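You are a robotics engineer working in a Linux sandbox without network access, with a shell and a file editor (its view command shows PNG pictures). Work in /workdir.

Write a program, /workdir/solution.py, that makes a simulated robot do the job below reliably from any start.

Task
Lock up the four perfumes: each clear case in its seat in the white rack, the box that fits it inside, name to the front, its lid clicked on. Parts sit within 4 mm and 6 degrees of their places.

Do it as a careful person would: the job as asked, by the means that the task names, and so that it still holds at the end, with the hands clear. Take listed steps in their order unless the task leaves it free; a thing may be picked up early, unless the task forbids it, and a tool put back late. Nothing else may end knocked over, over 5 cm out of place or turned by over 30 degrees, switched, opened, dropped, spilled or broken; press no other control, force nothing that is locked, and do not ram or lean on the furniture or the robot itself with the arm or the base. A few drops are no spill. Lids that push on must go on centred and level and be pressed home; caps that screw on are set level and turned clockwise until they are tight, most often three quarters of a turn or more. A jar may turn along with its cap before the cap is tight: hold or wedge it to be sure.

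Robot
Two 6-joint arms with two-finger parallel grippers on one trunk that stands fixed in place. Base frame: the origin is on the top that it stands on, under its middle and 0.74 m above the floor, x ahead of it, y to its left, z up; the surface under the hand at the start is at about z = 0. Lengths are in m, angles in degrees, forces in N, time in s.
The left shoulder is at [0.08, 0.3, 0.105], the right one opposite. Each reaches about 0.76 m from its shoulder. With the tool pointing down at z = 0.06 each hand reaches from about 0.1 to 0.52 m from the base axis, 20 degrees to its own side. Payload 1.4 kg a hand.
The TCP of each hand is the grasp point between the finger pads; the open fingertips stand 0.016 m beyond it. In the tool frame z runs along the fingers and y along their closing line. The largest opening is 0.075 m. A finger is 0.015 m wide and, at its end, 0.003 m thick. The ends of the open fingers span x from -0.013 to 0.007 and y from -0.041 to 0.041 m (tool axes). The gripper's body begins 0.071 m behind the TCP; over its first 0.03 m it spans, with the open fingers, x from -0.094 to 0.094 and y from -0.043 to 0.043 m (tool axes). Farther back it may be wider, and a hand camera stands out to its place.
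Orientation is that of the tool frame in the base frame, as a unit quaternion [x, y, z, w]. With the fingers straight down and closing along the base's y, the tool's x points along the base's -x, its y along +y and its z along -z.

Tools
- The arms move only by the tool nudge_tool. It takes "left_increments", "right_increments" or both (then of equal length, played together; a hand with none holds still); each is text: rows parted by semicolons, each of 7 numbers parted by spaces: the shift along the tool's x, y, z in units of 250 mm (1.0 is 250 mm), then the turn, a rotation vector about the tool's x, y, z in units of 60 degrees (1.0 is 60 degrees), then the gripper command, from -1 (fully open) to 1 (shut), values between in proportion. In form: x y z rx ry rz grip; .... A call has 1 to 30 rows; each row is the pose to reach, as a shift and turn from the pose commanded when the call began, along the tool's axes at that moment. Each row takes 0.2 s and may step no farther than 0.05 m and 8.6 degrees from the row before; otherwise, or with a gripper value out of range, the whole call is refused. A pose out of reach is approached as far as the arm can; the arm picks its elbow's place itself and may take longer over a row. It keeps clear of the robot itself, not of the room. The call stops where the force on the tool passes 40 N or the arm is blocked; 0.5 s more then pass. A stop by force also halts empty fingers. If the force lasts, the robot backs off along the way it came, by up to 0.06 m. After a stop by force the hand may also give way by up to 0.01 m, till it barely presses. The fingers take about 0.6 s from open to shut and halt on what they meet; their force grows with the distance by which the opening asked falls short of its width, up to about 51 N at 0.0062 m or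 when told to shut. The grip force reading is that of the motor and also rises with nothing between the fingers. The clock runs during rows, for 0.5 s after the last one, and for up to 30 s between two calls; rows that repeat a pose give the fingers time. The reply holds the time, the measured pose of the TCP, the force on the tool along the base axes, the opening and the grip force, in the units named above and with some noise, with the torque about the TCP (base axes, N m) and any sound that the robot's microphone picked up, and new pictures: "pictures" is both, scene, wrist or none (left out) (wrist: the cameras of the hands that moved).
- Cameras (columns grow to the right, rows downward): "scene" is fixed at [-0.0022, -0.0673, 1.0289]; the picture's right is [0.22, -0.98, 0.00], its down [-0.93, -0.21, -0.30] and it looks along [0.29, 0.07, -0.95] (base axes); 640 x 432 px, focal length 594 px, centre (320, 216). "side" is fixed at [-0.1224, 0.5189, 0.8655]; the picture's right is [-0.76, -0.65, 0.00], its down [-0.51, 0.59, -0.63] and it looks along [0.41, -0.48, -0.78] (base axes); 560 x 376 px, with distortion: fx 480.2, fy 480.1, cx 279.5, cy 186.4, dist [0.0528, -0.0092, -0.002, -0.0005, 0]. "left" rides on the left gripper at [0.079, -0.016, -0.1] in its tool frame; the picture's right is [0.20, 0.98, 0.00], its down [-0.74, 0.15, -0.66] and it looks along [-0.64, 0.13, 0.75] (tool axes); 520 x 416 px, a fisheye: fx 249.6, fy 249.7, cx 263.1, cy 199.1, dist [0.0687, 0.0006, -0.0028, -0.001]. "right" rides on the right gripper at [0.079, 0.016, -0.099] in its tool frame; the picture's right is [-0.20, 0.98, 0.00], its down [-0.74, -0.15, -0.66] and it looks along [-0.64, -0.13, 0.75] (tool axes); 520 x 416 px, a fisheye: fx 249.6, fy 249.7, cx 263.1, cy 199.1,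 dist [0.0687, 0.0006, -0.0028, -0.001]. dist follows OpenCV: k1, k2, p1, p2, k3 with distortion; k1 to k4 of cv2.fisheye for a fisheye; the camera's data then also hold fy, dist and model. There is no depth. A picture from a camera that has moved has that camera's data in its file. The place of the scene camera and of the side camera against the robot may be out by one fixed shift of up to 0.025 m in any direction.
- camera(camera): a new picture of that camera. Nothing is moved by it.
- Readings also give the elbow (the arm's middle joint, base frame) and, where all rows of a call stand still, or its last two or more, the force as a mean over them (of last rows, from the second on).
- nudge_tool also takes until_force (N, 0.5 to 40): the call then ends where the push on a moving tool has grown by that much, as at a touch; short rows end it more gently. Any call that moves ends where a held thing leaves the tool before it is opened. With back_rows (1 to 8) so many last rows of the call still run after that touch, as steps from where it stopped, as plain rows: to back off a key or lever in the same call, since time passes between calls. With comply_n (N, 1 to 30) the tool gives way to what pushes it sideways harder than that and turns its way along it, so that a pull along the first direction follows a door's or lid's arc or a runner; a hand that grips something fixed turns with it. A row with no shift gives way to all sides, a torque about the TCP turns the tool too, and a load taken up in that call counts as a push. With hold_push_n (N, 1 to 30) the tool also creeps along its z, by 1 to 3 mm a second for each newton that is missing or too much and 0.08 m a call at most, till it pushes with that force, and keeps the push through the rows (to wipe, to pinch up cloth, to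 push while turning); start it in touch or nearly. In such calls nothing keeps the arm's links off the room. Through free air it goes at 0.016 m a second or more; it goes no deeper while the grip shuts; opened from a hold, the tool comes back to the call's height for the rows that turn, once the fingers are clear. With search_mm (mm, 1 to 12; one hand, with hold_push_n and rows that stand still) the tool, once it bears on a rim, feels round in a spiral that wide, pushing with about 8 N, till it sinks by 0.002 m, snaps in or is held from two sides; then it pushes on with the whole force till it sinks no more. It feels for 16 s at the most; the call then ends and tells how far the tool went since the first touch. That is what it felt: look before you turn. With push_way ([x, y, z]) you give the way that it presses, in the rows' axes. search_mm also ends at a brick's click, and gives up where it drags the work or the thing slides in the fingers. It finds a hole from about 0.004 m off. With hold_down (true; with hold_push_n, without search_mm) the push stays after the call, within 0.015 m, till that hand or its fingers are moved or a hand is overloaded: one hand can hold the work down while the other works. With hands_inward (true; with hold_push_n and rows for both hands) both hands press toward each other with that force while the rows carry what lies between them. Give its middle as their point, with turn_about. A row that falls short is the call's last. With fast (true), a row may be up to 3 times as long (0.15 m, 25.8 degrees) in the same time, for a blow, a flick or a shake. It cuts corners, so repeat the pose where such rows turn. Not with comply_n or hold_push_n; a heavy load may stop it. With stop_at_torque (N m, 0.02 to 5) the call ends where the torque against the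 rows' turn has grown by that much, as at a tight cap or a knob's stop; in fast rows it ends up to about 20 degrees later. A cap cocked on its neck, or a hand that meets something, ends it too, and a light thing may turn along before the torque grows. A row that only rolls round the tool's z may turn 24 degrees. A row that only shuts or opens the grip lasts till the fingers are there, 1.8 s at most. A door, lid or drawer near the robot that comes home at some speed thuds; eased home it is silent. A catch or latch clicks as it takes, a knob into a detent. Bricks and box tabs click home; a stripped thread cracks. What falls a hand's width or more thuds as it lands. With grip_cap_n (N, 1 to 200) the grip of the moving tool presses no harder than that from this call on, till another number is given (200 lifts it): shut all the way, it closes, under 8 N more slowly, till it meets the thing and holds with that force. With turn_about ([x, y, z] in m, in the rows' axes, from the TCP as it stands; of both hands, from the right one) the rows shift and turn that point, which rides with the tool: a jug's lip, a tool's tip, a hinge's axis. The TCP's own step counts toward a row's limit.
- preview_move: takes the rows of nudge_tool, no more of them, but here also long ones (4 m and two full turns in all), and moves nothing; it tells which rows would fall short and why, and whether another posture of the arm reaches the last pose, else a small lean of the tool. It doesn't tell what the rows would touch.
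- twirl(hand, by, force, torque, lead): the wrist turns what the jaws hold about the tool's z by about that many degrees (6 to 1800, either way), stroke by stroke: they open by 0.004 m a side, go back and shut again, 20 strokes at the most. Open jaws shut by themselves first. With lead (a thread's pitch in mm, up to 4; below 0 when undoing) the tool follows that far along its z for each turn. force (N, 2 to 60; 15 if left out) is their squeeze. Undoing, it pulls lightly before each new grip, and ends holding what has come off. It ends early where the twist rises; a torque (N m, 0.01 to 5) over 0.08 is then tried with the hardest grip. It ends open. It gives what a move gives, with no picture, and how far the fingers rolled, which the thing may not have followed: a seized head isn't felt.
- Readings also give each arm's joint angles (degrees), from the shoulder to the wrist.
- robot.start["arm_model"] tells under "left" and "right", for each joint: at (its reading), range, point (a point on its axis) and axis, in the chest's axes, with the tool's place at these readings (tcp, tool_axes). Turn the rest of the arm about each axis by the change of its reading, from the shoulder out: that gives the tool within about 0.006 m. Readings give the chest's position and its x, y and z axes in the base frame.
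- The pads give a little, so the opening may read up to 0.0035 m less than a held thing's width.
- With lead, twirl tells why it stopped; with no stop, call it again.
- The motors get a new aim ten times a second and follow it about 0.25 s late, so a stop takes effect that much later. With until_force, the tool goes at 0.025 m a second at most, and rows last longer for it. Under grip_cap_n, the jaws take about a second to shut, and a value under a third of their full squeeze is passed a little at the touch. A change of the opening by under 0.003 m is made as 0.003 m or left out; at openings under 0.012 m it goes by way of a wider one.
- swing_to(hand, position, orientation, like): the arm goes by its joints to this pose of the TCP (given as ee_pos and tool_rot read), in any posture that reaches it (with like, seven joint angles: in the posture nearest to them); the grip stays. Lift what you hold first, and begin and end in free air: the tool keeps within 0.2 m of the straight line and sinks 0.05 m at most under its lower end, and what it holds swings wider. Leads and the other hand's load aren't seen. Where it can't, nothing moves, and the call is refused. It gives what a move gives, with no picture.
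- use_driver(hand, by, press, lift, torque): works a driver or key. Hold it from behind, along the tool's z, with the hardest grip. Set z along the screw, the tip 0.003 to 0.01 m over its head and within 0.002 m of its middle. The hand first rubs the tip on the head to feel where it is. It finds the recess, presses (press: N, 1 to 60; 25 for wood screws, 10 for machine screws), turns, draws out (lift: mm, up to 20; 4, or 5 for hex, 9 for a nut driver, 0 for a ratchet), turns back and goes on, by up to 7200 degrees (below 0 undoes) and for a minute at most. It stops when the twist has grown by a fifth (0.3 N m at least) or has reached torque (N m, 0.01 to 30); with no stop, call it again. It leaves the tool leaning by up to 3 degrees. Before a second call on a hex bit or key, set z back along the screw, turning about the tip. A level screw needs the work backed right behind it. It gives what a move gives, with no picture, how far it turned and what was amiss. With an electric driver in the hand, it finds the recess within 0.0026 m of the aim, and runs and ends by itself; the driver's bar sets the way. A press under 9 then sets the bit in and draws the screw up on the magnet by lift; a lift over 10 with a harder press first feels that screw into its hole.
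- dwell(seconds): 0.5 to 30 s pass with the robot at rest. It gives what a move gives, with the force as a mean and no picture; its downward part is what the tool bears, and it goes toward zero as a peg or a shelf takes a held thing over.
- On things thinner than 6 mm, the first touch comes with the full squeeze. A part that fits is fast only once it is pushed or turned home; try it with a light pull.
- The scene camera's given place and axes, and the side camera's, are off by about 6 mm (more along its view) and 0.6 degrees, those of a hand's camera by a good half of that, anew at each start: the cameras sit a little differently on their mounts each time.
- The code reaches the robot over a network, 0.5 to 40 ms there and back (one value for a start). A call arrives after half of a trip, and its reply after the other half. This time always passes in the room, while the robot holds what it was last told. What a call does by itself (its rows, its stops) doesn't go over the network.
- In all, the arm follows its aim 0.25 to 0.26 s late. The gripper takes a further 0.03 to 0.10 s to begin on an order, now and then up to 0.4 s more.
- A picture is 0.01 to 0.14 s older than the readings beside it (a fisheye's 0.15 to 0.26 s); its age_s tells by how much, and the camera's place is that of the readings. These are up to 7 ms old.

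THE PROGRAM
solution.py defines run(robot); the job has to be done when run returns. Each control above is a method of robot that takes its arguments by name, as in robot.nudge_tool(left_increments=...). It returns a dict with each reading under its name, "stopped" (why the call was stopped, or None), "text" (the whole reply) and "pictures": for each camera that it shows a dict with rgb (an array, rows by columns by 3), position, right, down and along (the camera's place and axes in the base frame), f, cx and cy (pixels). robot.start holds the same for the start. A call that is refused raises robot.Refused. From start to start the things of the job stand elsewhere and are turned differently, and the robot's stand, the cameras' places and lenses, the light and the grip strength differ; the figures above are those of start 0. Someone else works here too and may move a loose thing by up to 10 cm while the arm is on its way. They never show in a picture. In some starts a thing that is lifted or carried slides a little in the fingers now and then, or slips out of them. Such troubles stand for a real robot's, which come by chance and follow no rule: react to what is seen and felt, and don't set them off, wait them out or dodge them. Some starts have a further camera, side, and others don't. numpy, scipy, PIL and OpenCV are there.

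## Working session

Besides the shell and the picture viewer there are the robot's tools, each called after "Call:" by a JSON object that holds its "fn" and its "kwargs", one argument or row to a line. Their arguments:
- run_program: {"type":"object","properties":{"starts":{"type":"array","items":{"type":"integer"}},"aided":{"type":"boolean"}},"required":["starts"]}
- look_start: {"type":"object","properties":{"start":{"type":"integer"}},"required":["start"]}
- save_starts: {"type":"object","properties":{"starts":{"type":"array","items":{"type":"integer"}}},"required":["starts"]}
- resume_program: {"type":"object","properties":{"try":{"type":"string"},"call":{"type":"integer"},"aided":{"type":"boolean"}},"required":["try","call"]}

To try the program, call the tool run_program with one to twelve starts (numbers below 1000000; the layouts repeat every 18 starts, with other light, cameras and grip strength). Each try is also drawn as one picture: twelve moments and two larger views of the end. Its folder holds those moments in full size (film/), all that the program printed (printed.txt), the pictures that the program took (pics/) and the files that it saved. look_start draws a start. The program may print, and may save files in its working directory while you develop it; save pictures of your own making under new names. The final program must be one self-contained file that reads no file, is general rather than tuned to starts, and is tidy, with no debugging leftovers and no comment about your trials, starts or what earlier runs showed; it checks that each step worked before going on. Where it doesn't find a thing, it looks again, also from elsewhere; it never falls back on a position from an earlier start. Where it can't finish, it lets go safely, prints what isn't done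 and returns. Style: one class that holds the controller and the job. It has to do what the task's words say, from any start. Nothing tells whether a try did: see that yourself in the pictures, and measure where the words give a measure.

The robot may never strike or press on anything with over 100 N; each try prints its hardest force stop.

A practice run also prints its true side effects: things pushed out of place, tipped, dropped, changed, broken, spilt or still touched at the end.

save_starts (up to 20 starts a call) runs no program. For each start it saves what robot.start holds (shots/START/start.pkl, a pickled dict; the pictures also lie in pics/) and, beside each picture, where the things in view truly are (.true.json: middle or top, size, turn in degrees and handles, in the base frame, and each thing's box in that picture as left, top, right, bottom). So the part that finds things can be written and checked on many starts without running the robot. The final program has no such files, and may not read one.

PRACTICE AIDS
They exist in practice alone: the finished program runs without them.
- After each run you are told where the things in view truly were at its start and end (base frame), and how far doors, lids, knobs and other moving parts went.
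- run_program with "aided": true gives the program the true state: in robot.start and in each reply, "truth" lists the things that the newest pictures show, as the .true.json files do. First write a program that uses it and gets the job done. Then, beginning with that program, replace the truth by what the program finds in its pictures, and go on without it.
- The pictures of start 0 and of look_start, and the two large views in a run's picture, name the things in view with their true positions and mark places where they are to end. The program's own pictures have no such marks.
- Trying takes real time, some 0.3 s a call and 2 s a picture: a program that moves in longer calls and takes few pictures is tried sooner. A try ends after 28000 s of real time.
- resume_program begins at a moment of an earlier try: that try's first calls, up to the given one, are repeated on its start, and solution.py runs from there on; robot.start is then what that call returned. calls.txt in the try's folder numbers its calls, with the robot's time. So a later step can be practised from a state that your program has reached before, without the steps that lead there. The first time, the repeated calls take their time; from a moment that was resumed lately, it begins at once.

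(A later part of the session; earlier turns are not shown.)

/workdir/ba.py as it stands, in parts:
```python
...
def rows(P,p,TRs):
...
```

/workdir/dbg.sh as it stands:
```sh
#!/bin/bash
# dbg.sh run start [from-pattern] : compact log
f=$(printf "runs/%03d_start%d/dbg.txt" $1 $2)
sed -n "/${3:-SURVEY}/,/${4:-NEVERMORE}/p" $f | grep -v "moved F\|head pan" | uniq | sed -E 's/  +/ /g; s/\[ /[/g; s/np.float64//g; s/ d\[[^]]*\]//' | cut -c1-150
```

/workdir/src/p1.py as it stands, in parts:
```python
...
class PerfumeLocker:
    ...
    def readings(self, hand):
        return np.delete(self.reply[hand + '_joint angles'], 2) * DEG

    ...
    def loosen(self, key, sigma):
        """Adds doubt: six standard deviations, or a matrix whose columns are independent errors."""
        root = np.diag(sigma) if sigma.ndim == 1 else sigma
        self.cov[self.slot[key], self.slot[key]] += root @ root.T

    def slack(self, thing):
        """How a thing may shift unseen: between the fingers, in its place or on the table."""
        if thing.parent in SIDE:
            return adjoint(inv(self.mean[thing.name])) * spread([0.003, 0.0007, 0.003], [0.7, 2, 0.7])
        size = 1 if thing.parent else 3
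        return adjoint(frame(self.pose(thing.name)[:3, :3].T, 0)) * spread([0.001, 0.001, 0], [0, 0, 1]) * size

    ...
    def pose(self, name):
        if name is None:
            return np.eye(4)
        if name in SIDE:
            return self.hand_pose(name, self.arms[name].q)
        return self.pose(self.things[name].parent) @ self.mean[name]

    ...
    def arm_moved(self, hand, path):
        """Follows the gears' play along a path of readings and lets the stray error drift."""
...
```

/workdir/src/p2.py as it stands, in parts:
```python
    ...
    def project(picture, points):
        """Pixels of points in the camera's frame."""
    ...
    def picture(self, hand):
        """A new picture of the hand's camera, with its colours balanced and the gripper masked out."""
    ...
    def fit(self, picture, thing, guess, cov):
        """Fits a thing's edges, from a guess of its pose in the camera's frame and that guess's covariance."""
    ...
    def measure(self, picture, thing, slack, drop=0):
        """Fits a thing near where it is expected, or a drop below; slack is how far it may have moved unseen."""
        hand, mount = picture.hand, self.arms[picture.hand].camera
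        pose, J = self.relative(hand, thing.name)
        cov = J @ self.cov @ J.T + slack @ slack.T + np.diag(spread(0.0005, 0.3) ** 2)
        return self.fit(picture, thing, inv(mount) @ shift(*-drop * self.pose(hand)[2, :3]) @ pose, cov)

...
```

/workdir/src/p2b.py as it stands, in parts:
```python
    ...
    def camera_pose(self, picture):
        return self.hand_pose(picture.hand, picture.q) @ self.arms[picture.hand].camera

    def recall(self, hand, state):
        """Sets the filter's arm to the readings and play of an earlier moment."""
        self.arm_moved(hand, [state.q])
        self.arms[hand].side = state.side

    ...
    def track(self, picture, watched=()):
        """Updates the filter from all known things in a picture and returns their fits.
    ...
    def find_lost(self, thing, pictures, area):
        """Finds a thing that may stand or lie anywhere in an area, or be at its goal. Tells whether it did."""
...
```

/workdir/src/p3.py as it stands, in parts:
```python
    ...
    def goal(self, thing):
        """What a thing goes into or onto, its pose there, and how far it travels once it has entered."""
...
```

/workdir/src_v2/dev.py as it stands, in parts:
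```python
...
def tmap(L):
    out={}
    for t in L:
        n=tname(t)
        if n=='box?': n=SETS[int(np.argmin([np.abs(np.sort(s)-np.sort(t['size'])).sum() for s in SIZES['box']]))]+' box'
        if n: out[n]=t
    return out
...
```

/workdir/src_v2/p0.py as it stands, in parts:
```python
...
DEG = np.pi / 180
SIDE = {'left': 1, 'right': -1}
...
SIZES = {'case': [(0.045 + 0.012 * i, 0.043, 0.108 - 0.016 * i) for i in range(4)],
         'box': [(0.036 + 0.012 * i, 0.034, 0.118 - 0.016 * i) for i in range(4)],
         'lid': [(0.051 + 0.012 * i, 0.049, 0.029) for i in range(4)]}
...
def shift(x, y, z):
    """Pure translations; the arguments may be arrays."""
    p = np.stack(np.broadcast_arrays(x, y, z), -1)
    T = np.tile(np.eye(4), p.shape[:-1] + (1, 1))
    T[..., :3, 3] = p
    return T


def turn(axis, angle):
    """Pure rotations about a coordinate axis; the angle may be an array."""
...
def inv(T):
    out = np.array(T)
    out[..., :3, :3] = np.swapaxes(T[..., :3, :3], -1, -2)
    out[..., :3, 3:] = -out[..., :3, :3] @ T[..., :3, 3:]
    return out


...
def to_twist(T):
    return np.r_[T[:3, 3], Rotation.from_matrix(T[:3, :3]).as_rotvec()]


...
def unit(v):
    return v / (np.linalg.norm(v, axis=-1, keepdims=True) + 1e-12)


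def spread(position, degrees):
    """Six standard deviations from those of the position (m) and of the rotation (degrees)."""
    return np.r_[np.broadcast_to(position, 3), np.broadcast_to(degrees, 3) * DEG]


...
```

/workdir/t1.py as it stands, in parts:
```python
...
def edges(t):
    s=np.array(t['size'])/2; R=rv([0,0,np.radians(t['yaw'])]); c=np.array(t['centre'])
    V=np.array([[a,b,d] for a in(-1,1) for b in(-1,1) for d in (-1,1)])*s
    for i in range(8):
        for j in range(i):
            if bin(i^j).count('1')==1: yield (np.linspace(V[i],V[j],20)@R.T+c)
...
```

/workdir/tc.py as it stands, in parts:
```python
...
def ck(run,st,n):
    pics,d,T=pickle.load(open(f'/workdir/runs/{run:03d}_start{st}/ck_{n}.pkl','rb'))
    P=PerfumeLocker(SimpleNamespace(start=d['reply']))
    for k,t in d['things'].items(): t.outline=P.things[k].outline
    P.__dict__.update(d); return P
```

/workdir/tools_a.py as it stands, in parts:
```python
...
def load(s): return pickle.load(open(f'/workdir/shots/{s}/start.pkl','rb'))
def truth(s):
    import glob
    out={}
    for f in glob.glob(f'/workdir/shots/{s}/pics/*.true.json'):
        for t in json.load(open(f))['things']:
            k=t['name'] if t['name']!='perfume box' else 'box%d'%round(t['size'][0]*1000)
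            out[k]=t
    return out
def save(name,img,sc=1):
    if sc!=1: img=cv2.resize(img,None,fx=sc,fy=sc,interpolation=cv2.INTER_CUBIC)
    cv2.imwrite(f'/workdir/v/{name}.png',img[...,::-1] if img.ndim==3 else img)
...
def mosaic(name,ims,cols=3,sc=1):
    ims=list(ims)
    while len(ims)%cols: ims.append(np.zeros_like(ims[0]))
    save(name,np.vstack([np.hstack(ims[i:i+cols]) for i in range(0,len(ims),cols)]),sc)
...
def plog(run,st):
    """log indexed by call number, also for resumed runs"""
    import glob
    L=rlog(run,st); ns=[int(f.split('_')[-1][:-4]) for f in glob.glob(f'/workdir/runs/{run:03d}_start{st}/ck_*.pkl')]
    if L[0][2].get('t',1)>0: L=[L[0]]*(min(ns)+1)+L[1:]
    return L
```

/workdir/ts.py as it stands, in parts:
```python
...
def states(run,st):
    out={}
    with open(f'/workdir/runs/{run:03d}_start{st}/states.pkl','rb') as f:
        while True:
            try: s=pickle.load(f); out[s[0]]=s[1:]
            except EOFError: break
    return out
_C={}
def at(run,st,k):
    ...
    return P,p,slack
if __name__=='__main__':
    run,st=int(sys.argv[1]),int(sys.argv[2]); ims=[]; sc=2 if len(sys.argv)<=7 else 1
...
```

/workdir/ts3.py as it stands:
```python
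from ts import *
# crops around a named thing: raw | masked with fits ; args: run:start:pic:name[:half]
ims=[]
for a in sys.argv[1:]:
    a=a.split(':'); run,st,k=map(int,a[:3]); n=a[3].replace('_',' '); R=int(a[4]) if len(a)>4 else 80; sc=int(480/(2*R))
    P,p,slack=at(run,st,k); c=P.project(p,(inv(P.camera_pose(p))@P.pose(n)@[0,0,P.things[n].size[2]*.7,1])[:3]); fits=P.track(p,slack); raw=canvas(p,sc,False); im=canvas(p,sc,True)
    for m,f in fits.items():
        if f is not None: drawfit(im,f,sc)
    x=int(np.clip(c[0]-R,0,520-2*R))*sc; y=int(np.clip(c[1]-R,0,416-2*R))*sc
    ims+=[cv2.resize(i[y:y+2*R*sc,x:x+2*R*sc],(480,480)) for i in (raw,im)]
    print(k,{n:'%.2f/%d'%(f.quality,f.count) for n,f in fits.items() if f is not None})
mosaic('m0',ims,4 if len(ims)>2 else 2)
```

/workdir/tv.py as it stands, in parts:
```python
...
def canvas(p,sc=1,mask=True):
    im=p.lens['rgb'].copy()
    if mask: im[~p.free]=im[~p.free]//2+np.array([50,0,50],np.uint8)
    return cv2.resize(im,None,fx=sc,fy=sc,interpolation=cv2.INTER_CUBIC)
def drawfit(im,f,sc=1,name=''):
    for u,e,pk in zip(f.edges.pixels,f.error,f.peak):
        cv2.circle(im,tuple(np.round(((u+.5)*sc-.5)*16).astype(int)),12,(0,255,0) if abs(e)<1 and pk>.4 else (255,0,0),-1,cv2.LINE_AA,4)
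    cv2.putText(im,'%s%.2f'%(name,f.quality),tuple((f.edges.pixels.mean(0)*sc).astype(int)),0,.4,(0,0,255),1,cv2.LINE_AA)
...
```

```bash
cd /workdir && ./dbg.sh 18 8 "PLAN squat box" "PLAN tall lid" | head -20; echo; sed -n '/PLAN squat box/,/PLAN tall lid/p' runs/018_start13/dbg.txt | sed -E 's/  +/ /g; s/\[ /[/g; s/ d\[[^]]*\]//' | cut -c1-140 | head -70; echo; for a in "8 60" "12 33" "14 232"; do set -- $a; grep -B2 -A8 "^\[$2 .*TROUBLE" runs/018_start$1/dbg.txt | grep -v "moved F" | sed -E 's/  +/ /g; s/\[ /[/g; s/ d\[[^]]*\]//' | cut -c1-140; echo; done
```

```text
[260 601s] PLAN squat box right w34 t5 half0 at [553.8 -348.3 0. ] up1.0 stand [370. -390.] up1
[263 609s] pic 68 r *sqb:100/116
[265 614s] grip 36.8 f17.1 centre 0.0
[267 616s] pic 69 r *sqb:85/71
[267 616s] REPLAN squat box right w34 t6 half0 at [558.2 -347.3 29.3] up1.0 
[270 625s] pic 70 r rack:82/39 sqc:89/48 *sqb:91/74 EST[-0.5 5.9 73.1] TRUE[-0.9 -6. 73. ] y0 t1/0
[273 633s] settle [-1.9 -4.8] -> [-0.5 0.2 0.4 -0.2 0.1] n 2 h 10.0
[274 633s] pic 71 r rack:82/35 sqc:95/43 *sqb:98/74 EST[0. 0.4 65.7] TRUE[-1. -0. 66.] y0 t2/0
[274 633s] settle [0.2 0. ] -> [0.2 0. 0.3 -0.4 0. ] n 0 h 9.7
[279 642s] pic 72 r rack:83/36 sqc:79/88 *sqb:92/57 EST[0.6 -0.4 -0. ] TRUE[0. 1. 0.] y0 t0/0
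[279 642s] PLAN tall lid left w49 t25 half1 at [253.4 -96.9 0. ] up1.0 

[264 643s] PLAN squat box right w34 t25 half0 at [558. -321.9 0. ] up1.0 
[268 653s] pic 67 r rack:93/92 sqc:53/96! *sqb:94/69
[270 659s] grip 37.6 f17.4 centre -0.2
[272 661s] pic 68 r rack:97/161 sqc:58/112! *sqb:100/41
[274 666s] pic 69 r rack:82/50 sqc:72/62 *sqb:97/46 EST[0.4 -1.8 74.3] TRUE[7.2 -4.8 77. ] y1 t2/0
[277 674s] settle [3.2 -2.5] -> [0.1 0.1 0.5 0. 0.7] n 2 h 10.8
[278 674s] pic 70 r rack:82/51 sqc:60/60! *sqb:95/46 EST[1. -0.2 66.3] TRUE[8.1 -3.7 70. ] y1 t2/0
[279 678s] settle [1. 0.2] -> [0.6 0.1 0.4 0.1 0.6] n 1 h 10.3
[280 681s] moved F [0.2 -0.9 2. ] rel [0.9 -0.5 52.4 -0.4 -0.2 0.6]
[281 683s] moved F [-1.5 -3. 22.2] rel [-2.6 4.8 48.9 3.9 1.8 -0.7]
[283 687s] push [0 0 -8] rel [-2.3 5.2 51.6 4.4 2. -0.8] clicked False
[284 689s] moved F [-4.1 -0.8 -3.9] rel [0.6 -4.5 70.4 -1.1 -0.1 0.1]
[284 689s] TROUBLE squat box Trouble('it sticks')
[286 691s] pic 71 r rack:75/54 sqc:44/61! *sqb:69/46 EST[3.2 -2.8 76.1] TRUE[10.4 -7.5 79. ] y2 t2/0
[288 696s] settle [0.6 -2.2] -> [0.1 0.8 0.3 0.2 -0.1] n 1 h 8.4
[289 696s] pic 72 r rack:83/54 sqc:54/59! *sqb:95/47 EST[-0.2 0.3 65.1] TRUE[7.3 -4.6 68. ] y3 t2/0
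[289 696s] settle [0.1 -0.3] -> [0.1 -0.3 -1.3 -0.4 0.3] n 0 h 9.1
[290 700s] moved F [-2.5 -0.8 2.1] rel [0.4 -1. 52.3 -2.1 -0.7 0.2]
[291 702s] moved F [-6.2 -2.1 21.7] rel [-1.6 0.3 50.4 3.8 1.9 -0.4]
[293 706s] push [0 0 -8] rel [-2.5 0.9 54.7 4.6 2.2 -0.4] clicked False
[294 708s] moved F [-4.1 -1.1 -4.4] rel [3.1 -3.3 70. -0.9 -0.8 -0.2]
[294 708s] TROUBLE squat box Trouble('it sticks')
[296 710s] pic 73 r rack:82/51 sqc:49/63! *sqb:91/47 EST[0.6 -4.6 75.3] TRUE[8.5 -9.6 78. ] y2 t2/0
[299 718s] settle [-1.6 -2.7] -> [-0.3 -0. 0.2 0.3 0.6] n 2 h 10.0
[300 718s] pic 74 r rack:79/54 sqc:40/60! *sqb:97/46 EST[0.4 -0. 66.3] TRUE[8.3 -4.6 69. ] y1 t2/0
[300 718s] settle [0.3 0.3] -> [0.3 0.3 0.2 0.2 0.7] n 0 h 10.3
[301 721s] moved F [-2.7 -1.1 1.9] rel [0.4 -0.3 52.6 -0.5 -0.1 0.7]
[303 725s] push [0 0 -8] rel [1.4 -0.4 52.5 -0.6 -0.2 0.6] clicked False
[304 725s] pic 75 r rack:83/48 sqc:71/57 *sqb:100/34 EST[2.4 -0.9 53.1] TRUE[9.2 -5.7 56. ] y1 t0/0
[305 727s] moved F [5.3 1.2 2.8] rel [1.2 0.6 67.9 2.7 1.8 0.7]
[307 732s] pic 76 r rack:85/54 sqc:57/59! *sqb:93/47 EST[1.7 -0.9 67.2] TRUE[8.2 -5.7 70. ] y1 t3/0
[308 732s] pic 77 l rack:77/243 sqc:57/80! *sqb:100/85 EST[9.9 -2.3 68.4] TRUE[8.2 -5.7 70. ] y1 t3/0
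[311 740s] settle [5.2 -1.7] -> [-0.3 -0.5 0.3 0.5 0.5] n 2 h 11.8
[312 740s] pic 78 r rack:88/44 sqc:49/61! *sqb:100/45 EST[-1.4 -2.3 69.3] TRUE[-1.9 -4.1 69. ] y0 t3/0
[313 740s] pic 79 l rack:77/240 sqc:64/92! *sqb:98/86 EST[-1.4 -2.3 69.1] TRUE[-1.9 -4.1 69. ] y0 t3/0
[314 744s] settle [-1.3 -1.9] -> [0.7 0.2 -0.2 1. 0.3] n 1 h 9.8
[315 744s] pic 80 r rack:88/54 sqc:59/59! *sqb:100/45 EST[0.7 -0.2 66.5] TRUE[0.1 -2. 66. ] y0 t3/0
[316 744s] pic 81 l rack:77/244 sqc:67/76 *sqb:98/85 EST[0.5 -0.5 66.1] TRUE[0.1 -2. 66. ] y0 t3/0
[316 744s] settle [-0.1 -0.4] -> [-0.1 -0.4 -0.2 1.1 0.2] n 0 h 10.1
[317 748s] moved F [1. 0. 0.] rel [0.1 -1.7 47.1 -1.9 0.6 0.2]
[319 755s] moved F [1.1 0.3 0. ] rel [3. -2.5 7.2 -0.7 -0.6 -0.3]
[322 758s] pic 82 r rack:77/70 sqc:79/53 *sqb:100/39 EST[0.9 0.2 -0. ] TRUE[1. 1. 0.] y-1 t0/0
[322 758s] PLAN tall lid left w49 t25 half1 at [299.3 -64.5 0. ] up1.0 

[59 154s] settle [2. 0.8] -> [0.1 0.3 0.4 -0. -0.3] n 2 h 11.5
[60 154s] pic 20 r rack:90/175 *sqc:51/85! EST[-0.9 1.2 25.1] TRUE[-1.5 1. 26. ] y0 t2/0
[60 154s] TROUBLE squat case Trouble('it is not where it should be')
[60 154s] REPLAN squat case right w43 t4 half0 at [417.4 -164.1 33.1] up1.0 stand [390. -400.] up1
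[63 163s] pic 21 r rack:100/45 *sqc:71/146
[66 169s] PLAN squat case right w43 t10 half1 at [390. -400. 0.] up1.0 
[69 172s] pic 22 r rack:100/70 *sqc:86/200
[71 177s] grip 42.6 f27.7 centre 0.0
[73 179s] pic 23 r rack:100/42 *sqc:70/149
[76 188s] pic 24 r rack:72/77 *sqc:74/143 EST[2.7 0.7 34.7] TRUE[1.5 1. 35. ] y0 t3/0
[79 196s] settle [-0.1 -1. ] -> [0.4 -0.4 -0.2 -0.3 0.5] n 2 h 9.4

[30 72s] PLAN squat case left w43 t30 half1 at [197.4 217.8 0. ] up1.0 
[33 95s] pic 13 l rack:88/248 *sqc:21/172!
[33 95s] TROUBLE squat case Trouble('it is not where it should be')
[33 95s] SEARCH squat case [197.4 217.7 0. ]
[37 110s] view 14 right [52.7 107.8 246.7]
[39 114s] view 15 right [276.8 138.9 303.9]
[42 124s] view 16 right [195.3 -97.6 199.9]
[43 124s] pic 16 r *sqc:62/180
[43 124s] pic 16 r *sqc:63/180
[43 124s] pic 16 r *sqc:52/180!
[43 124s] FOUND squat case [173.7 286.8 30. ] up1.0 done False TRUE [0.174, 0.285, 0.03] 0

[228 526s] PLAN tall lid left w49 t25 half0 at [212.8 -90.5 0. ] up1.0 
[232 539s] pic 61 l rack:93/103 *tal:2/96!
[232 539s] TROUBLE tall lid Trouble('it is not where it should be')
[232 539s] SEARCH tall lid [212.8 -90.5 0. ]
[235 545s] view 62 left [149.8 104.8 224.6]
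[238 554s] view 63 right [109.5 -264.6 233.9]
[241 562s] view 64 right [295.5 -163.4 256.8]
[242 562s] pic 64 l *tal:100/96
[242 562s] pic 64 r *tal:100/96
[242 562s] pic 64 r *tal:80/62
[242 562s] FOUND tall lid [270.5 -102.3 14.5] up1.0 done False TRUE [0.271, -0.105, 0.015] 0
```

```bash
cd /workdir && export OMP_NUM_THREADS=1 OPENBLAS_NUM_THREADS=1 && ./dbg.sh 18 13 "SURVEY" | grep -E "squat box|sqb" | head -8; python3 ts3.py 18:13:67:squat_box:120 18:13:68:squat_box:120 18:13:70:squat_box:120 18:8:20:squat_case:120
```

```text
[264 643s] PLAN squat box right w34 t25 half0 at [558. -321.9 0. ] up1.0 
[268 653s] pic 67 r rack:93/92 sqc:53/96! *sqb:94/69
[272 661s] pic 68 r rack:97/161 sqc:58/112! *sqb:100/41
[274 666s] pic 69 r rack:82/50 sqc:72/62 *sqb:97/46 EST[0.4 -1.8 74.3] TRUE[7.2 -4.8 77. ] y1 t2/0
[278 674s] pic 70 r rack:82/51 sqc:60/60! *sqb:95/46 EST[1. -0.2 66.3] TRUE[8.1 -3.7 70. ] y1 t2/0
[284 689s] TROUBLE squat box Trouble('it sticks')
[286 691s] pic 71 r rack:75/54 sqc:44/61! *sqb:69/46 EST[3.2 -2.8 76.1] TRUE[10.4 -7.5 79. ] y2 t2/0
[289 696s] pic 72 r rack:83/54 sqc:54/59! *sqb:95/47 EST[-0.2 0.3 65.1] TRUE[7.3 -4.6 68. ] y3 t2/0
67 {'squat lid': '0.93/90', 'tall lid': '0.67/83', 'slim lid': '0.89/71', 'rack': '0.93/92', 'broad lid': '1.00/44', 'squat case': '0.53/96', 'broad case': '0.71/21', 'squat box': '0.94/69'}
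68 {'rack': '0.98/161', 'squat lid': '0.90/86', 'tall lid': '0.73/77', 'slim lid': '0.91/65', 'squat case': '0.59/112', 'broad lid': '1.00/27', 'broad case': '0.71/62', 'broad box': '0.95/20', 'slim case': '0.87/30', 'squat box': '1.00/41'}
70 {'squat lid': '1.00/118', 'slim lid': '1.00/94', 'tall lid': '1.00/70', 'broad lid': '0.88/57', 'rack': '0.82/51', 'slim box': '1.00/25', 'tall box': '1.00/14', 'squat case': '0.60/60', 'tall case': '0.91/32', 'squat box': '0.96/46'}
20 {'rack': '0.91/175', 'squat lid': '1.00/114', 'broad lid': '0.90/78', 'tall lid': '1.00/70', 'slim case': '0.00/14', 'squat case': '0.52/85'}
```

View /workdir/v/m0.png

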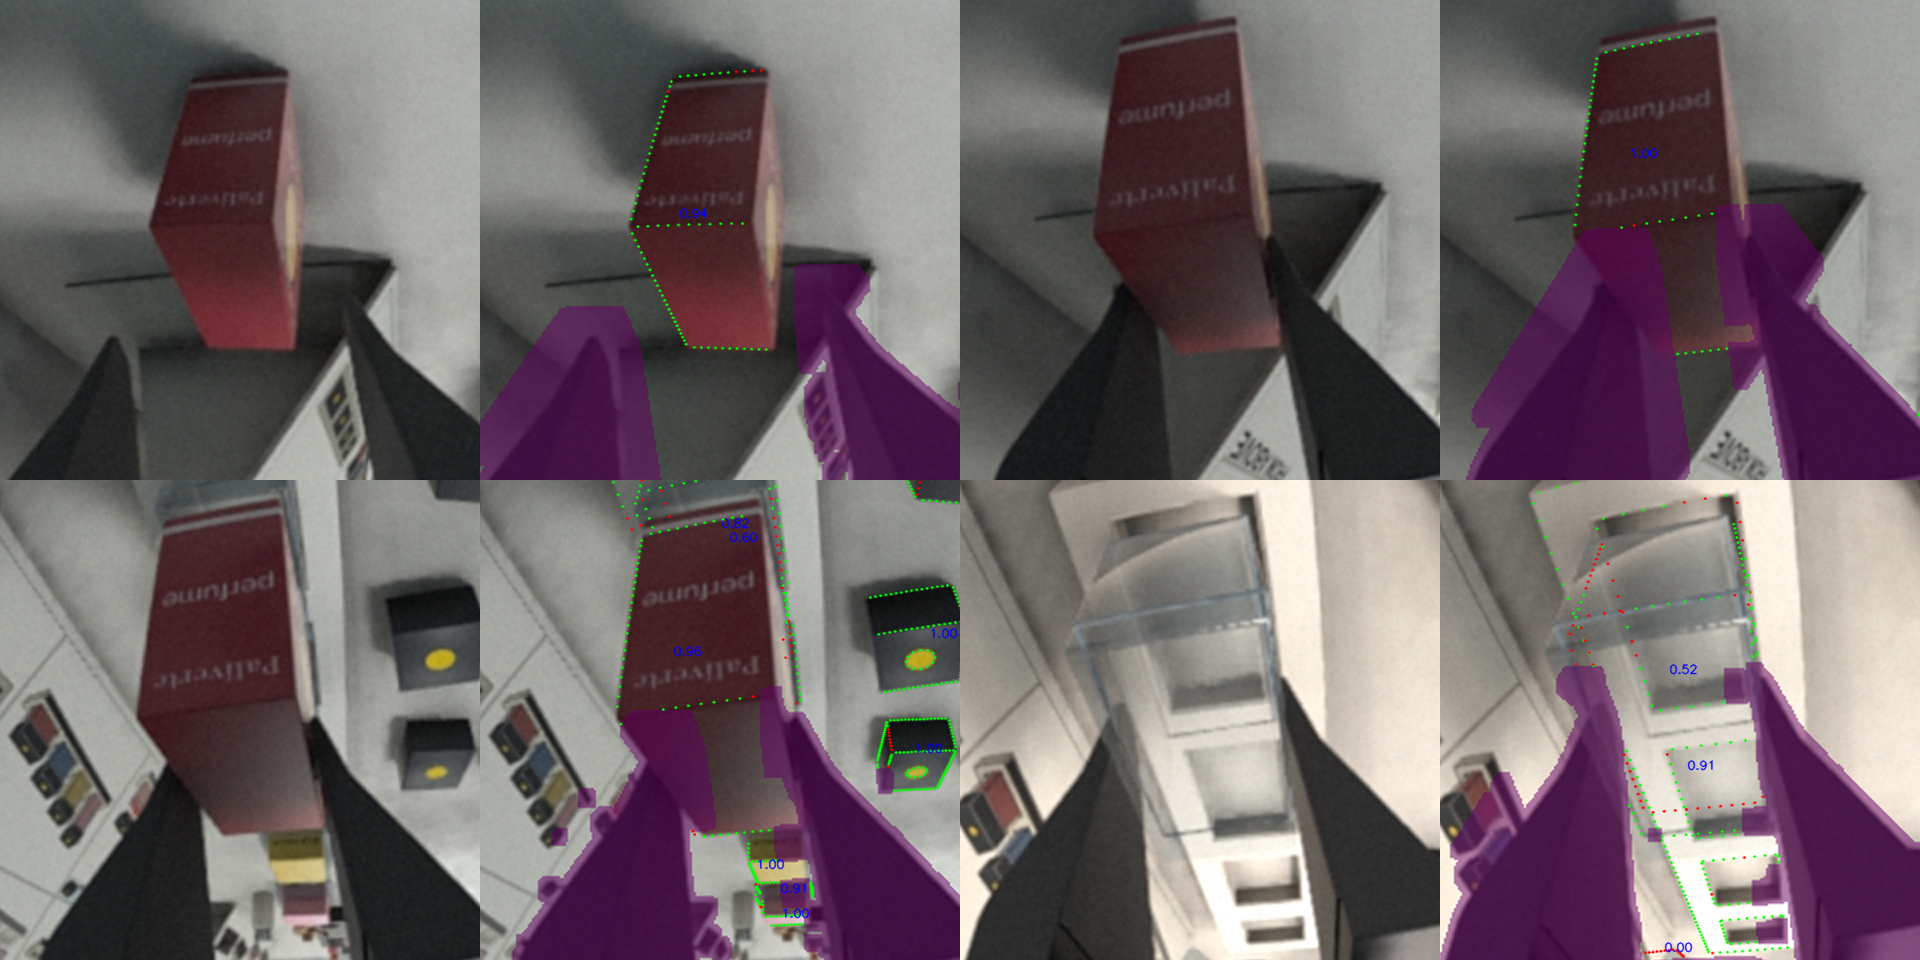

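```bash
cd /workdir && export OMP_NUM_THREADS=1 OPENBLAS_NUM_THREADS=1 && cat tv.py | head -60; cat > t42.py <<'EOF'
# edge statistics of case fits
from ts import *
import ts,glob,multiprocessing as mp
def job(d):
    run,st=int(d[5:8]),int(d.split('start')[1]); rows=[]
    S=states(run,st)
    for k in S:
        n=list(S[k][2])[0]
        if 'case' not in n and k%3: continue
        try: P,p,slack=at(run,st,k)
        except Exception as e: continue
        if p.hand not in SIDE: continue
        fits=P.track(p,slack)
        for m,f in fits.items():
            t=P.things[m]
            if t.kind!='case' or f is None or f.count<40 or f.quality<.4: continue
            o=t.outline; i=f.edges.index; eye=inv(f.pose)[:3,3]; sight=unit(eye-o.points[i])
            box=P.things[m.replace('case','box')].parent==m
            ctx=0 if t.parent is None else 1 if t.parent in SIDE else 3 if box else 2
            ok=(np.abs(f.error)<1)&(f.peak>.4)
            rows.append(np.c_[np.full(len(i),ctx),o.edge[i]//4,(sight*o.a[i]).sum(1),(sight*o.b[i]).sum(1),sight[:,2],ok,f.peak,f.error,np.linalg.norm(eye-o.points[i],axis=1),np.full(len(i),t.index)])
    ts._C.clear()
    return np.vstack(rows)
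if __name__=='__main__':
    with mp.Pool(2) as pool: R=np.vstack(pool.map(job,sorted(glob.glob('runs/01[678]_start*'))))
    np.save('v/caseedges.npy',R)
EOF
time python3 t42.py && python3 - <<'EOF'
import numpy as np
R=np.load('/workdir/v/caseedges.npy'); print(R.shape)
for ctx,cn in enumerate(['table','held','seated','withbox']):
    r=R[R[:,0]==ctx]
    for g,gn in enumerate(['ring low','ring high','rim','vertical']):
        x=r[r[:,1]==g]
        f=x[:,3] if g<3 else np.maximum(x[:,2],x[:,3])
        bins=[-1,-.5,-.25,-.1,0,.1,.25,.5,1]
        print('%-8s %-9s'%(cn,gn),' '.join('%3d%%/%-5d'%(100*x[m,5].mean(),m.sum()) if m.sum()>20 else '    -     ' for m in [(f>a)&(f<=b) for a,b in zip(bins,bins[1:])]))
EOF
```

```text
from tp import *
class Replay:
    def __init__(s,L):
        s.start=L[0][2]; s.L=L; s.i=0
    def camera(s,camera): return s.L[s.i][2]
def survey(run,st):
    L=rlog(run,st); R=Replay(L); P=PerfumeLocker(R); pics=[]; TR=tmap(L[0][2].get('truth',[]))
    for i,(n,k,r) in enumerate(L):
        R.i=i
        if 'refused' in r or len(pics)>=16: continue
        if n=='nudge_tool':
            P.reply=r
            for h in SIDE: P.arm_moved(h,[P.readings(h)])
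        if n=='camera':
            pics.append(P.picture(k['camera'])); pics[-1].truth=tmap(r.get('truth',[]))
            for kk,t in pics[-1].truth.items(): TR.setdefault(kk,t)
    return P,pics,TR
def recall(P,p): P.arm_moved(p.hand,[p.q]); P.arms[p.hand].side=p.side
def canvas(p,sc=1,mask=True):
    im=p.lens['rgb'].copy()
    if mask: im[~p.free]=im[~p.free]//2+np.array([50,0,50],np.uint8)
    return cv2.resize(im,None,fx=sc,fy=sc,interpolation=cv2.INTER_CUBIC)
def drawfit(im,f,sc=1,name=''):
    for u,e,pk in zip(f.edges.pixels,f.error,f.peak):
        cv2.circle(im,tuple(np.round(((u+.5)*sc-.5)*16).astype(int)),12,(0,255,0) if abs(e)<1 and pk>.4 else (255,0,0),-1,cv2.LINE_AA,4)
    cv2.putText(im,'%s%.2f'%(name,f.quality),tuple((f.edges.pixels.mean(0)*sc).astype(int)),0,.4,(0,0,255),1,cv2.LINE_AA)
if __name__=='__main__':
    P,pics,TR=survey(6,int(sys.argv[1]))
    for k,t in TR.items(): P.reset(k,None,tpose(t),spread([.0004,.0004,.0001],[.05,.05,.3]))
    ims=[]
    for i in [4,2,3,5,1,0,10,8,9,11,7,6,12,13,14,15]:
        p=pics[i]; recall(P,p); im=canvas(p); t0=time.time(); out=''
        for kind in ('rack','lid','box','case','leaflet'):
            for t in P.things.values():
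                if t.kind==kind and t.found:
                    f=P.measure(p,t,np.zeros(6))
                    if f is None: continue
                    drawfit(im,f); out+=' %s:%.2f/%d'%(t.name[:2]+t.kind[0],f.quality,f.count)
                    if f.quality>.6 and f.count>25 and kind!='leaflet': P.absorb(p,t,f)
        print(i,'%.2fs'%(time.time()-t0),out); ims.append(im)
    mosaic('m0',ims[:8],4); mosaic('m1',ims[8:],4)
    for h in SIDE: print(h,P.mean[h,'zero']/DEG,to_twist(P.mean[h,'base'])/spread(.001,1),to_twist(P.mean[h,'mount'])/spread(.001,1))
(134445, 10)
table    ring low   64%/2685   61%/1304   34%/1522   71%/1369   39%/307    54%/574    66%/1420   56%/1775 
table    ring high  85%/2838   91%/858    92%/1198   93%/1209   81%/179    80%/356    85%/891    80%/2210 
table    rim        74%/2726   82%/954    92%/1002   89%/1166      -          -          -          -     
table    vertical      -          -          -          -       79%/540    81%/1065   93%/2541   91%/5118 
held     ring low   80%/2232   52%/453    26%/3033   80%/3275  100%/59     95%/60     95%/1282   97%/921  
held     ring high  71%/2069   94%/626    69%/271    89%/550       -          -       97%/172    94%/1977 
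held     rim        67%/2081   87%/496    78%/224    91%/187       -          -          -       65%/40   
held     vertical      -          -          -          -       76%/38     92%/50     82%/2019   85%/6254 
seated   ring low      -          -          -          -          -          -          -          -     
seated   ring high  81%/7355   86%/1526   81%/3854   71%/3309   58%/467    60%/799    87%/2404   76%/5660 
seated   rim        74%/7467   91%/1387   88%/3700   77%/3046      -          -          -          -     
seated   vertical      -          -          -          -       63%/434    50%/1311   72%/3393   82%/8101 
withbox  ring low      -          -          -          -          -          -          -          -     
withbox  ring high  25%/199    54%/194    47%/223    53%/561    45%/427    38%/439    74%/927    87%/3468 
withbox  rim        65%/210    72%/241    62%/264    69%/489       -          -          -       41%/34   
withbox  vertical      -          -          -          -       65%/800    69%/1034   70%/2189   88%/4262 
real	1m38.551s
user	2m56.414s
sys	0m2.031s
```

```bash
cd /workdir && export OMP_NUM_THREADS=1 OPENBLAS_NUM_THREADS=1 && cat td.py | head -20; cat > tr.py <<'EOF'
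# replay from a checkpoint with the logged replies: R=replay(run,st,ck) -> P whose robot plays the log
from ts import *
class Tape:
    Refused=KeyError
    def __init__(s,L,i): s.L,s.i,s.start=L,i,load(0)
    def __getattr__(s,name):
        def call(**kw):
            s.i+=1; n,k,r=s.L[s.i]
            if n!=name or n=='camera' and k!=kw or n=='nudge_tool' and set(k)!=set(kw): raise EOFError((s.i,n,name))
            return r
        return call
def replay(run,st,n):
    pics,d,T=pickle.load(open(f'/workdir/runs/{run:03d}_start{st}/ck_{n}.pkl','rb'))
    P=PerfumeLocker(Tape(plog(run,st),n))
    for k,t in d['things'].items():
        t.outline=P.things[k].outline
        if not hasattr(t,'quarter'): t.quarter=P.things[k].quarter if len(t.sides)==len(P.things[k].sides) else None
    P.__dict__.update(d); return P
def lostpics(run,st,n,name,count=3):
    """state after the first views of a search, with their pictures"""
    P=replay(run,st,n); L=P.robot.L; pics=[]; i=n
    while len(pics)<count:
        i+=1; nm,k,r=L[i]
        if nm=='camera': P.robot.i=i-1; pics.append(P.picture(k['camera'])); P.track(pics[-1]); pics[-1].truth=tmap(r.get('truth',[]))
        elif 'text' in r:
            P.reply=r
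            for h in SIDE: P.arm_moved(h,[P.readings(h)])
    return P,pics
if __name__=='__main__':
    run,st,n=map(int,sys.argv[1:4]); name=sys.argv[4].replace('_',' '); P,pics=lostpics(run,st,n,name); t=P.things[name]
    x,y=np.clip(P.pose(name)[:2,3],(.15,-.45),(.55,.45)); r=.15; t0=time.time()
    ok=P.find_lost(t,pics,(max(x-r,.03),min(x+r,.7),max(y-r,-.62),min(y+r,.62))); print(ok,'%.1fs'%(time.time()-t0),(P.pose(name)@[0,0,t.size[2]/2,1])[:3]*1000,P.pose(name)[2,2],np.arctan2(*P.pose(name)[1::-1,0])/DEG,[(p.truth[name]['centre'],p.truth[name]['yaw']) for p in pics if name in p.truth][:1])
    ims=[]
    for p in pics:
        P.recall(p.hand,p); f=P.measure(p,t,P.slack(t)); R=60; sc=4
        c=P.project(p,(inv(P.camera_pose(p))@P.pose(name)@[0,0,t.size[2]*.5,1])[:3]); raw=canvas(p,sc,False); im=canvas(p,sc,True)
        if f: drawfit(im,f,sc)
        x=int(np.clip(c[0]-R,0,520-2*R))*sc; y=int(np.clip(c[1]-R,0,416-2*R))*sc
        ims+=[i[y:y+2*R*sc,x:x+2*R*sc] for i in (raw,im)]
    mosaic('m0',ims[::2]+ims[1::2],3)
EOF
python3 tr.py 18 12 33 squat_case
```

```text
from tv import *
np.set_printoptions(precision=1,suppress=True,linewidth=200)
def errs(P,TR):
    N=[k for k in TR if P.things[k].found and k!='leaflet']
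    A=np.array([P.pose(k)[:2,3] for k in N]); B=np.array([TR[k]['centre'][:2] for k in N])
    ok=np.linalg.norm(A-B,axis=1)<.04; a=A[ok]-A[ok].mean(0); b=B[ok]-B[ok].mean(0); th=np.arctan2((a[:,0]*b[:,1]-a[:,1]*b[:,0]).sum(),(a*b).sum())
    G=shift(*B[ok].mean(0),0)@turn(2,th)@shift(*-A[ok].mean(0),0); out=''
    for k,t in P.things.items():
        if k not in TR: continue
        if not t.found: out+=' %s:MISSING'%k; continue
        d=to_twist(inv(tpose(TR[k]))@G@P.pose(k)); m=360 if t.kind=='box' and 0 else 180; y=(d[5]/DEG+m/2)%m-m/2
        out+=' %s:%.1f/%.0f'%(k[:2]+t.kind[0],np.linalg.norm(d[:2])*1000,y)
    return out
if __name__=='__main__':
  for st in map(int,sys.argv[2:]):
    P,pics,TR=survey(int(sys.argv[1]),st); t0=time.time()
    P.read_survey([pics[i] for i in (4,2,3,5,1,0,10,8,9,11,7,6)])
    print(st,'%.1fs'%(time.time()-t0),errs(P,TR))
True 1.9s [173.7 286.9  30. ] 1.0 104.18156495009966 [([0.174, 0.285, 0.03], -76.0)]
```

View /workdir/v/m0.png

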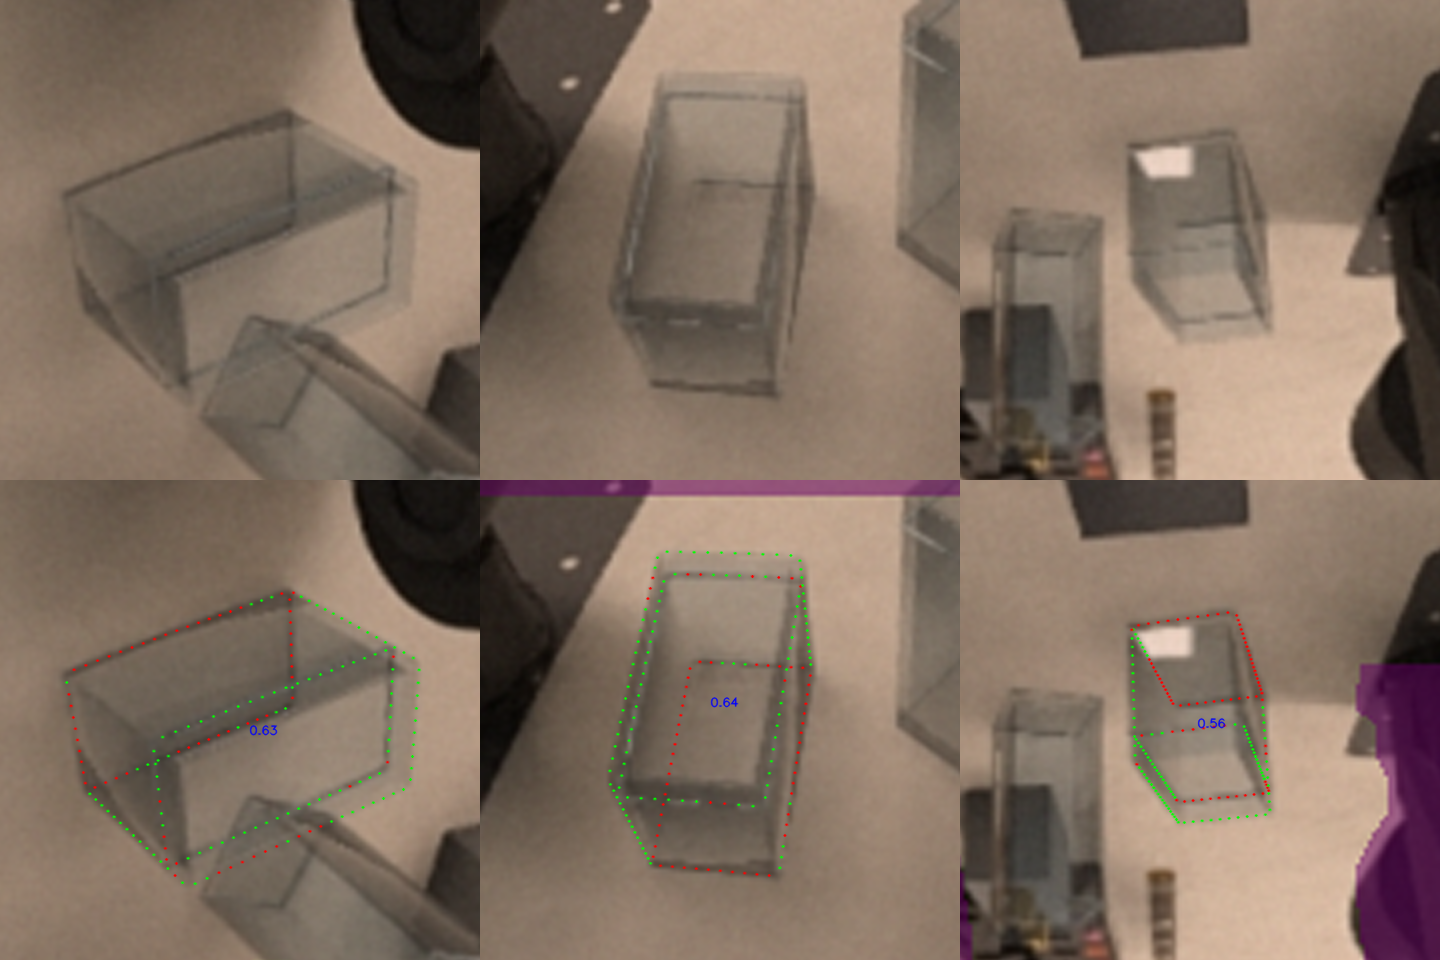

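```bash
cd /workdir && export OMP_NUM_THREADS=1 OPENBLAS_NUM_THREADS=1 && cat > te.py <<'EOF'
# evaluation over recorded aided runs: te.py tag kinds
from ts import *
import ts,glob,multiprocessing as mp
def rel(P,p,n,TR):
    t=P.things[n]; par,pose,depth=P.goal(t)
    if n not in TR or par not in TR: return None
    a,b=TR[n],TR[par]; R=turn(2,-b['yaw']*DEG)[:3,:3]
    if par!='rack' and R[1,0]<0: R=turn(2,np.pi)[:3,:3]@R
    v=R@(np.array(a['centre'])-b['centre'])+[0,0,(P.things[par].size[2]-t.size[2])/2]-pose[:3,3]
    if np.abs(v[:2]).max()>.03: return None
    Q=P.pose(par); Q=Q@turn(2,np.pi) if Q[1,0]>0 else Q
    e=(inv(Q)@P.pose(n)@shift(0,0,t.size[2]/2))[:3,3]-[0,0,t.size[2]/2]-pose[:3,3]
    return (e-v)*1000
def job(d):
    run,st=int(d[5:8]),int(d.split('start')[1]); rows=[]; S=states(run,st); rnd=np.random.default_rng(st)
    for k in S:
        n=list(S[k][2])[0]; kind=n.split()[-1]
        if kind not in KINDS: continue
        try: P,p,slack=at(run,st,k)
        except Exception as e: continue
        t=P.things[n]
        if not t.found or np.abs(np.delete(P.reply[p.hand+'_joint angles'],2)*DEG-p.q).max()>.01: continue
        ctx=0 if t.parent is None else 1 if t.parent in SIDE else 2
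        if ctx==1: P.loosen(n,P.slack(t)*.5)
        fits=P.track(p,slack); f=fits[n]; e=rel(P,p,n,p.truth); neg=np.nan
        if f is None: continue
        if n in p.used:
            a=rnd.uniform(0,6.3); off=shift(.022*np.cos(a),.022*np.sin(a),0) if ctx!=1 else shift(.012*np.cos(a),0,-.012*abs(np.sin(a)))
            g=P.fit(p,t,f.pose@off,np.diag(spread([.002,.002,.001],[.5,.5,2])**2))
            if g and g.count>25 and np.linalg.norm(to_twist(inv(g.pose)@f.pose)[:3])>.006: neg=g.quality
        rows.append([run,st,k,list(SIZES).index(kind),ctx,f.quality,f.count,n in p.used,neg,*(e if e is not None else [np.nan]*3)])
    ts._C.clear(); return np.array(rows).reshape(-1,12)
KINDS=sys.argv[2].split(',')
if __name__=='__main__':
    with mp.Pool(2) as pool: R=np.vstack(pool.map(job,sorted(glob.glob('runs/01[678]_start*')),1))
    np.save('v/te_%s.npy'%sys.argv[1],R); np.set_printoptions(precision=2)
    for ki,kind in enumerate(SIZES):
        for ctx,cn in enumerate(['table','held','seated']):
            r=R[(R[:,3]==ki)&(R[:,4]==ctx)]
            if len(r):
                e=r[np.isfinite(r[:,9]),9:]; ng=r[np.isfinite(r[:,8]),8]; eh=np.hypot(e[:,0],e[:,1])
                print('%-4s %-6s n%3d q5/20/50'%(kind,cn,len(r)),np.percentile(r[:,5],[5,20,50]),'unused',int((r[:,7]==0).sum()),'neg50/90/max',np.percentile(ng,[50,90,100]) if len(ng) else '','err50/90/max',np.percentile(eh,[50,90,100]) if len(e) else '')
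EOF
time python3 te.py base case,box,lid
```

```text
case table  n 79 q5/20/50 [0.72 0.78 0.85] unused 3 neg50/90/max [0.12 0.41 0.49] err50/90/max [1.91 1.91 1.91]
case held   n228 q5/20/50 [0.61 0.69 0.78] unused 1 neg50/90/max [0.41 0.53 0.7 ] err50/90/max [1.37 2.08 3.3 ]
case seated n 56 q5/20/50 [0.8  0.86 0.91] unused 0 neg50/90/max [0.19 0.48 0.65] err50/90/max [1.13 1.82 2.37]
box  table  n112 q5/20/50 [0.8  0.91 0.96] unused 1 neg50/90/max [0.29 0.51 0.79] err50/90/max 
box  held   n245 q5/20/50 [0.84 0.93 0.97] unused 0 neg50/90/max [0.59 0.85 1.  ] err50/90/max [0.76 1.92 9.22]
box  seated n 56 q5/20/50 [0.75 0.86 0.93] unused 0 neg50/90/max [0.36 0.57 0.63] err50/90/max [0.56 1.14 2.27]
lid  table  n 62 q5/20/50 [0.85 0.96 1.  ] unused 1 neg50/90/max [0.21 0.46 0.59] err50/90/max 
lid  held   n397 q5/20/50 [0.71 0.82 0.91] unused 0 neg50/90/max [0.47 0.65 0.91] err50/90/max [ 0.9   1.94 10.64]
real	3m16.891s
user	6m3.182s
sys	0m2.367s
```

```bash
cd /workdir; ls; wc -l src/*; ls runs | tail -30
```

```text
ak.py
ba.py
build.py
dbg.sh
ed.py
ex1.py
ex2.py
faces.pkl
fit4.pkl
fit4b0.pkl
fit4b1.pkl
kin.py
pics
plan.txt
racks.pkl
rec.py
resume.txt
rp.py
runs
shots
solution.py
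src
src_v1
src_v2
start0
t1.py
t10.py
t11.py
t12.py
t13.py
t14.py
t15.py
t16.py
t17.py
t18.py
t19.py
t2.py
t20.py
t21.py
t22.py
t23.py
t24.py
t25.py
t26.py
t27.py
t28.py
t29.py
t3.py
t30.py
t31.py
t32.py
t33.py
t34.py
t35.py
t36.py
t37.py
t38.py
t39.py
t4.py
t40.py
t41.py
t42.py
t5.py
t6.py
t7.py
t8.py
t9.py
tc.py
td.py
te.py
tk.py
tk_drop.txt
tk_move.txt
tools_a.py
tp.py
tr.py
ts.py
ts2.py
ts3.py
tv.py
v
vis0.py
    17 src/dev.py
    86 src/dev2.py
    21 src/ex3.py
    46 src/ex4.py
    34 src/ex5.py
    19 src/ex6.py
   176 src/p0.py
   168 src/p1.py
   256 src/p2.py
   274 src/p2b.py
   299 src/p3.py
   142 src/p4.py
   348 src/p5.py
   182 src/p5x.py
    18 src/rec.py
  2086 total
007_start15
007_start2
007_start7
007_start9
008_start1
009_start15
009_start2
010_start15
010_start2
011_start15
012_start15
013_start15
013_start2
014_start2
014_start9
015_start0
016_start0
016_start1
016_start3
016_start4
017_start10
017_start11
017_start5
017_start6
017_start7
017_start8
018_start12
018_start13
018_start14
018_start8
```

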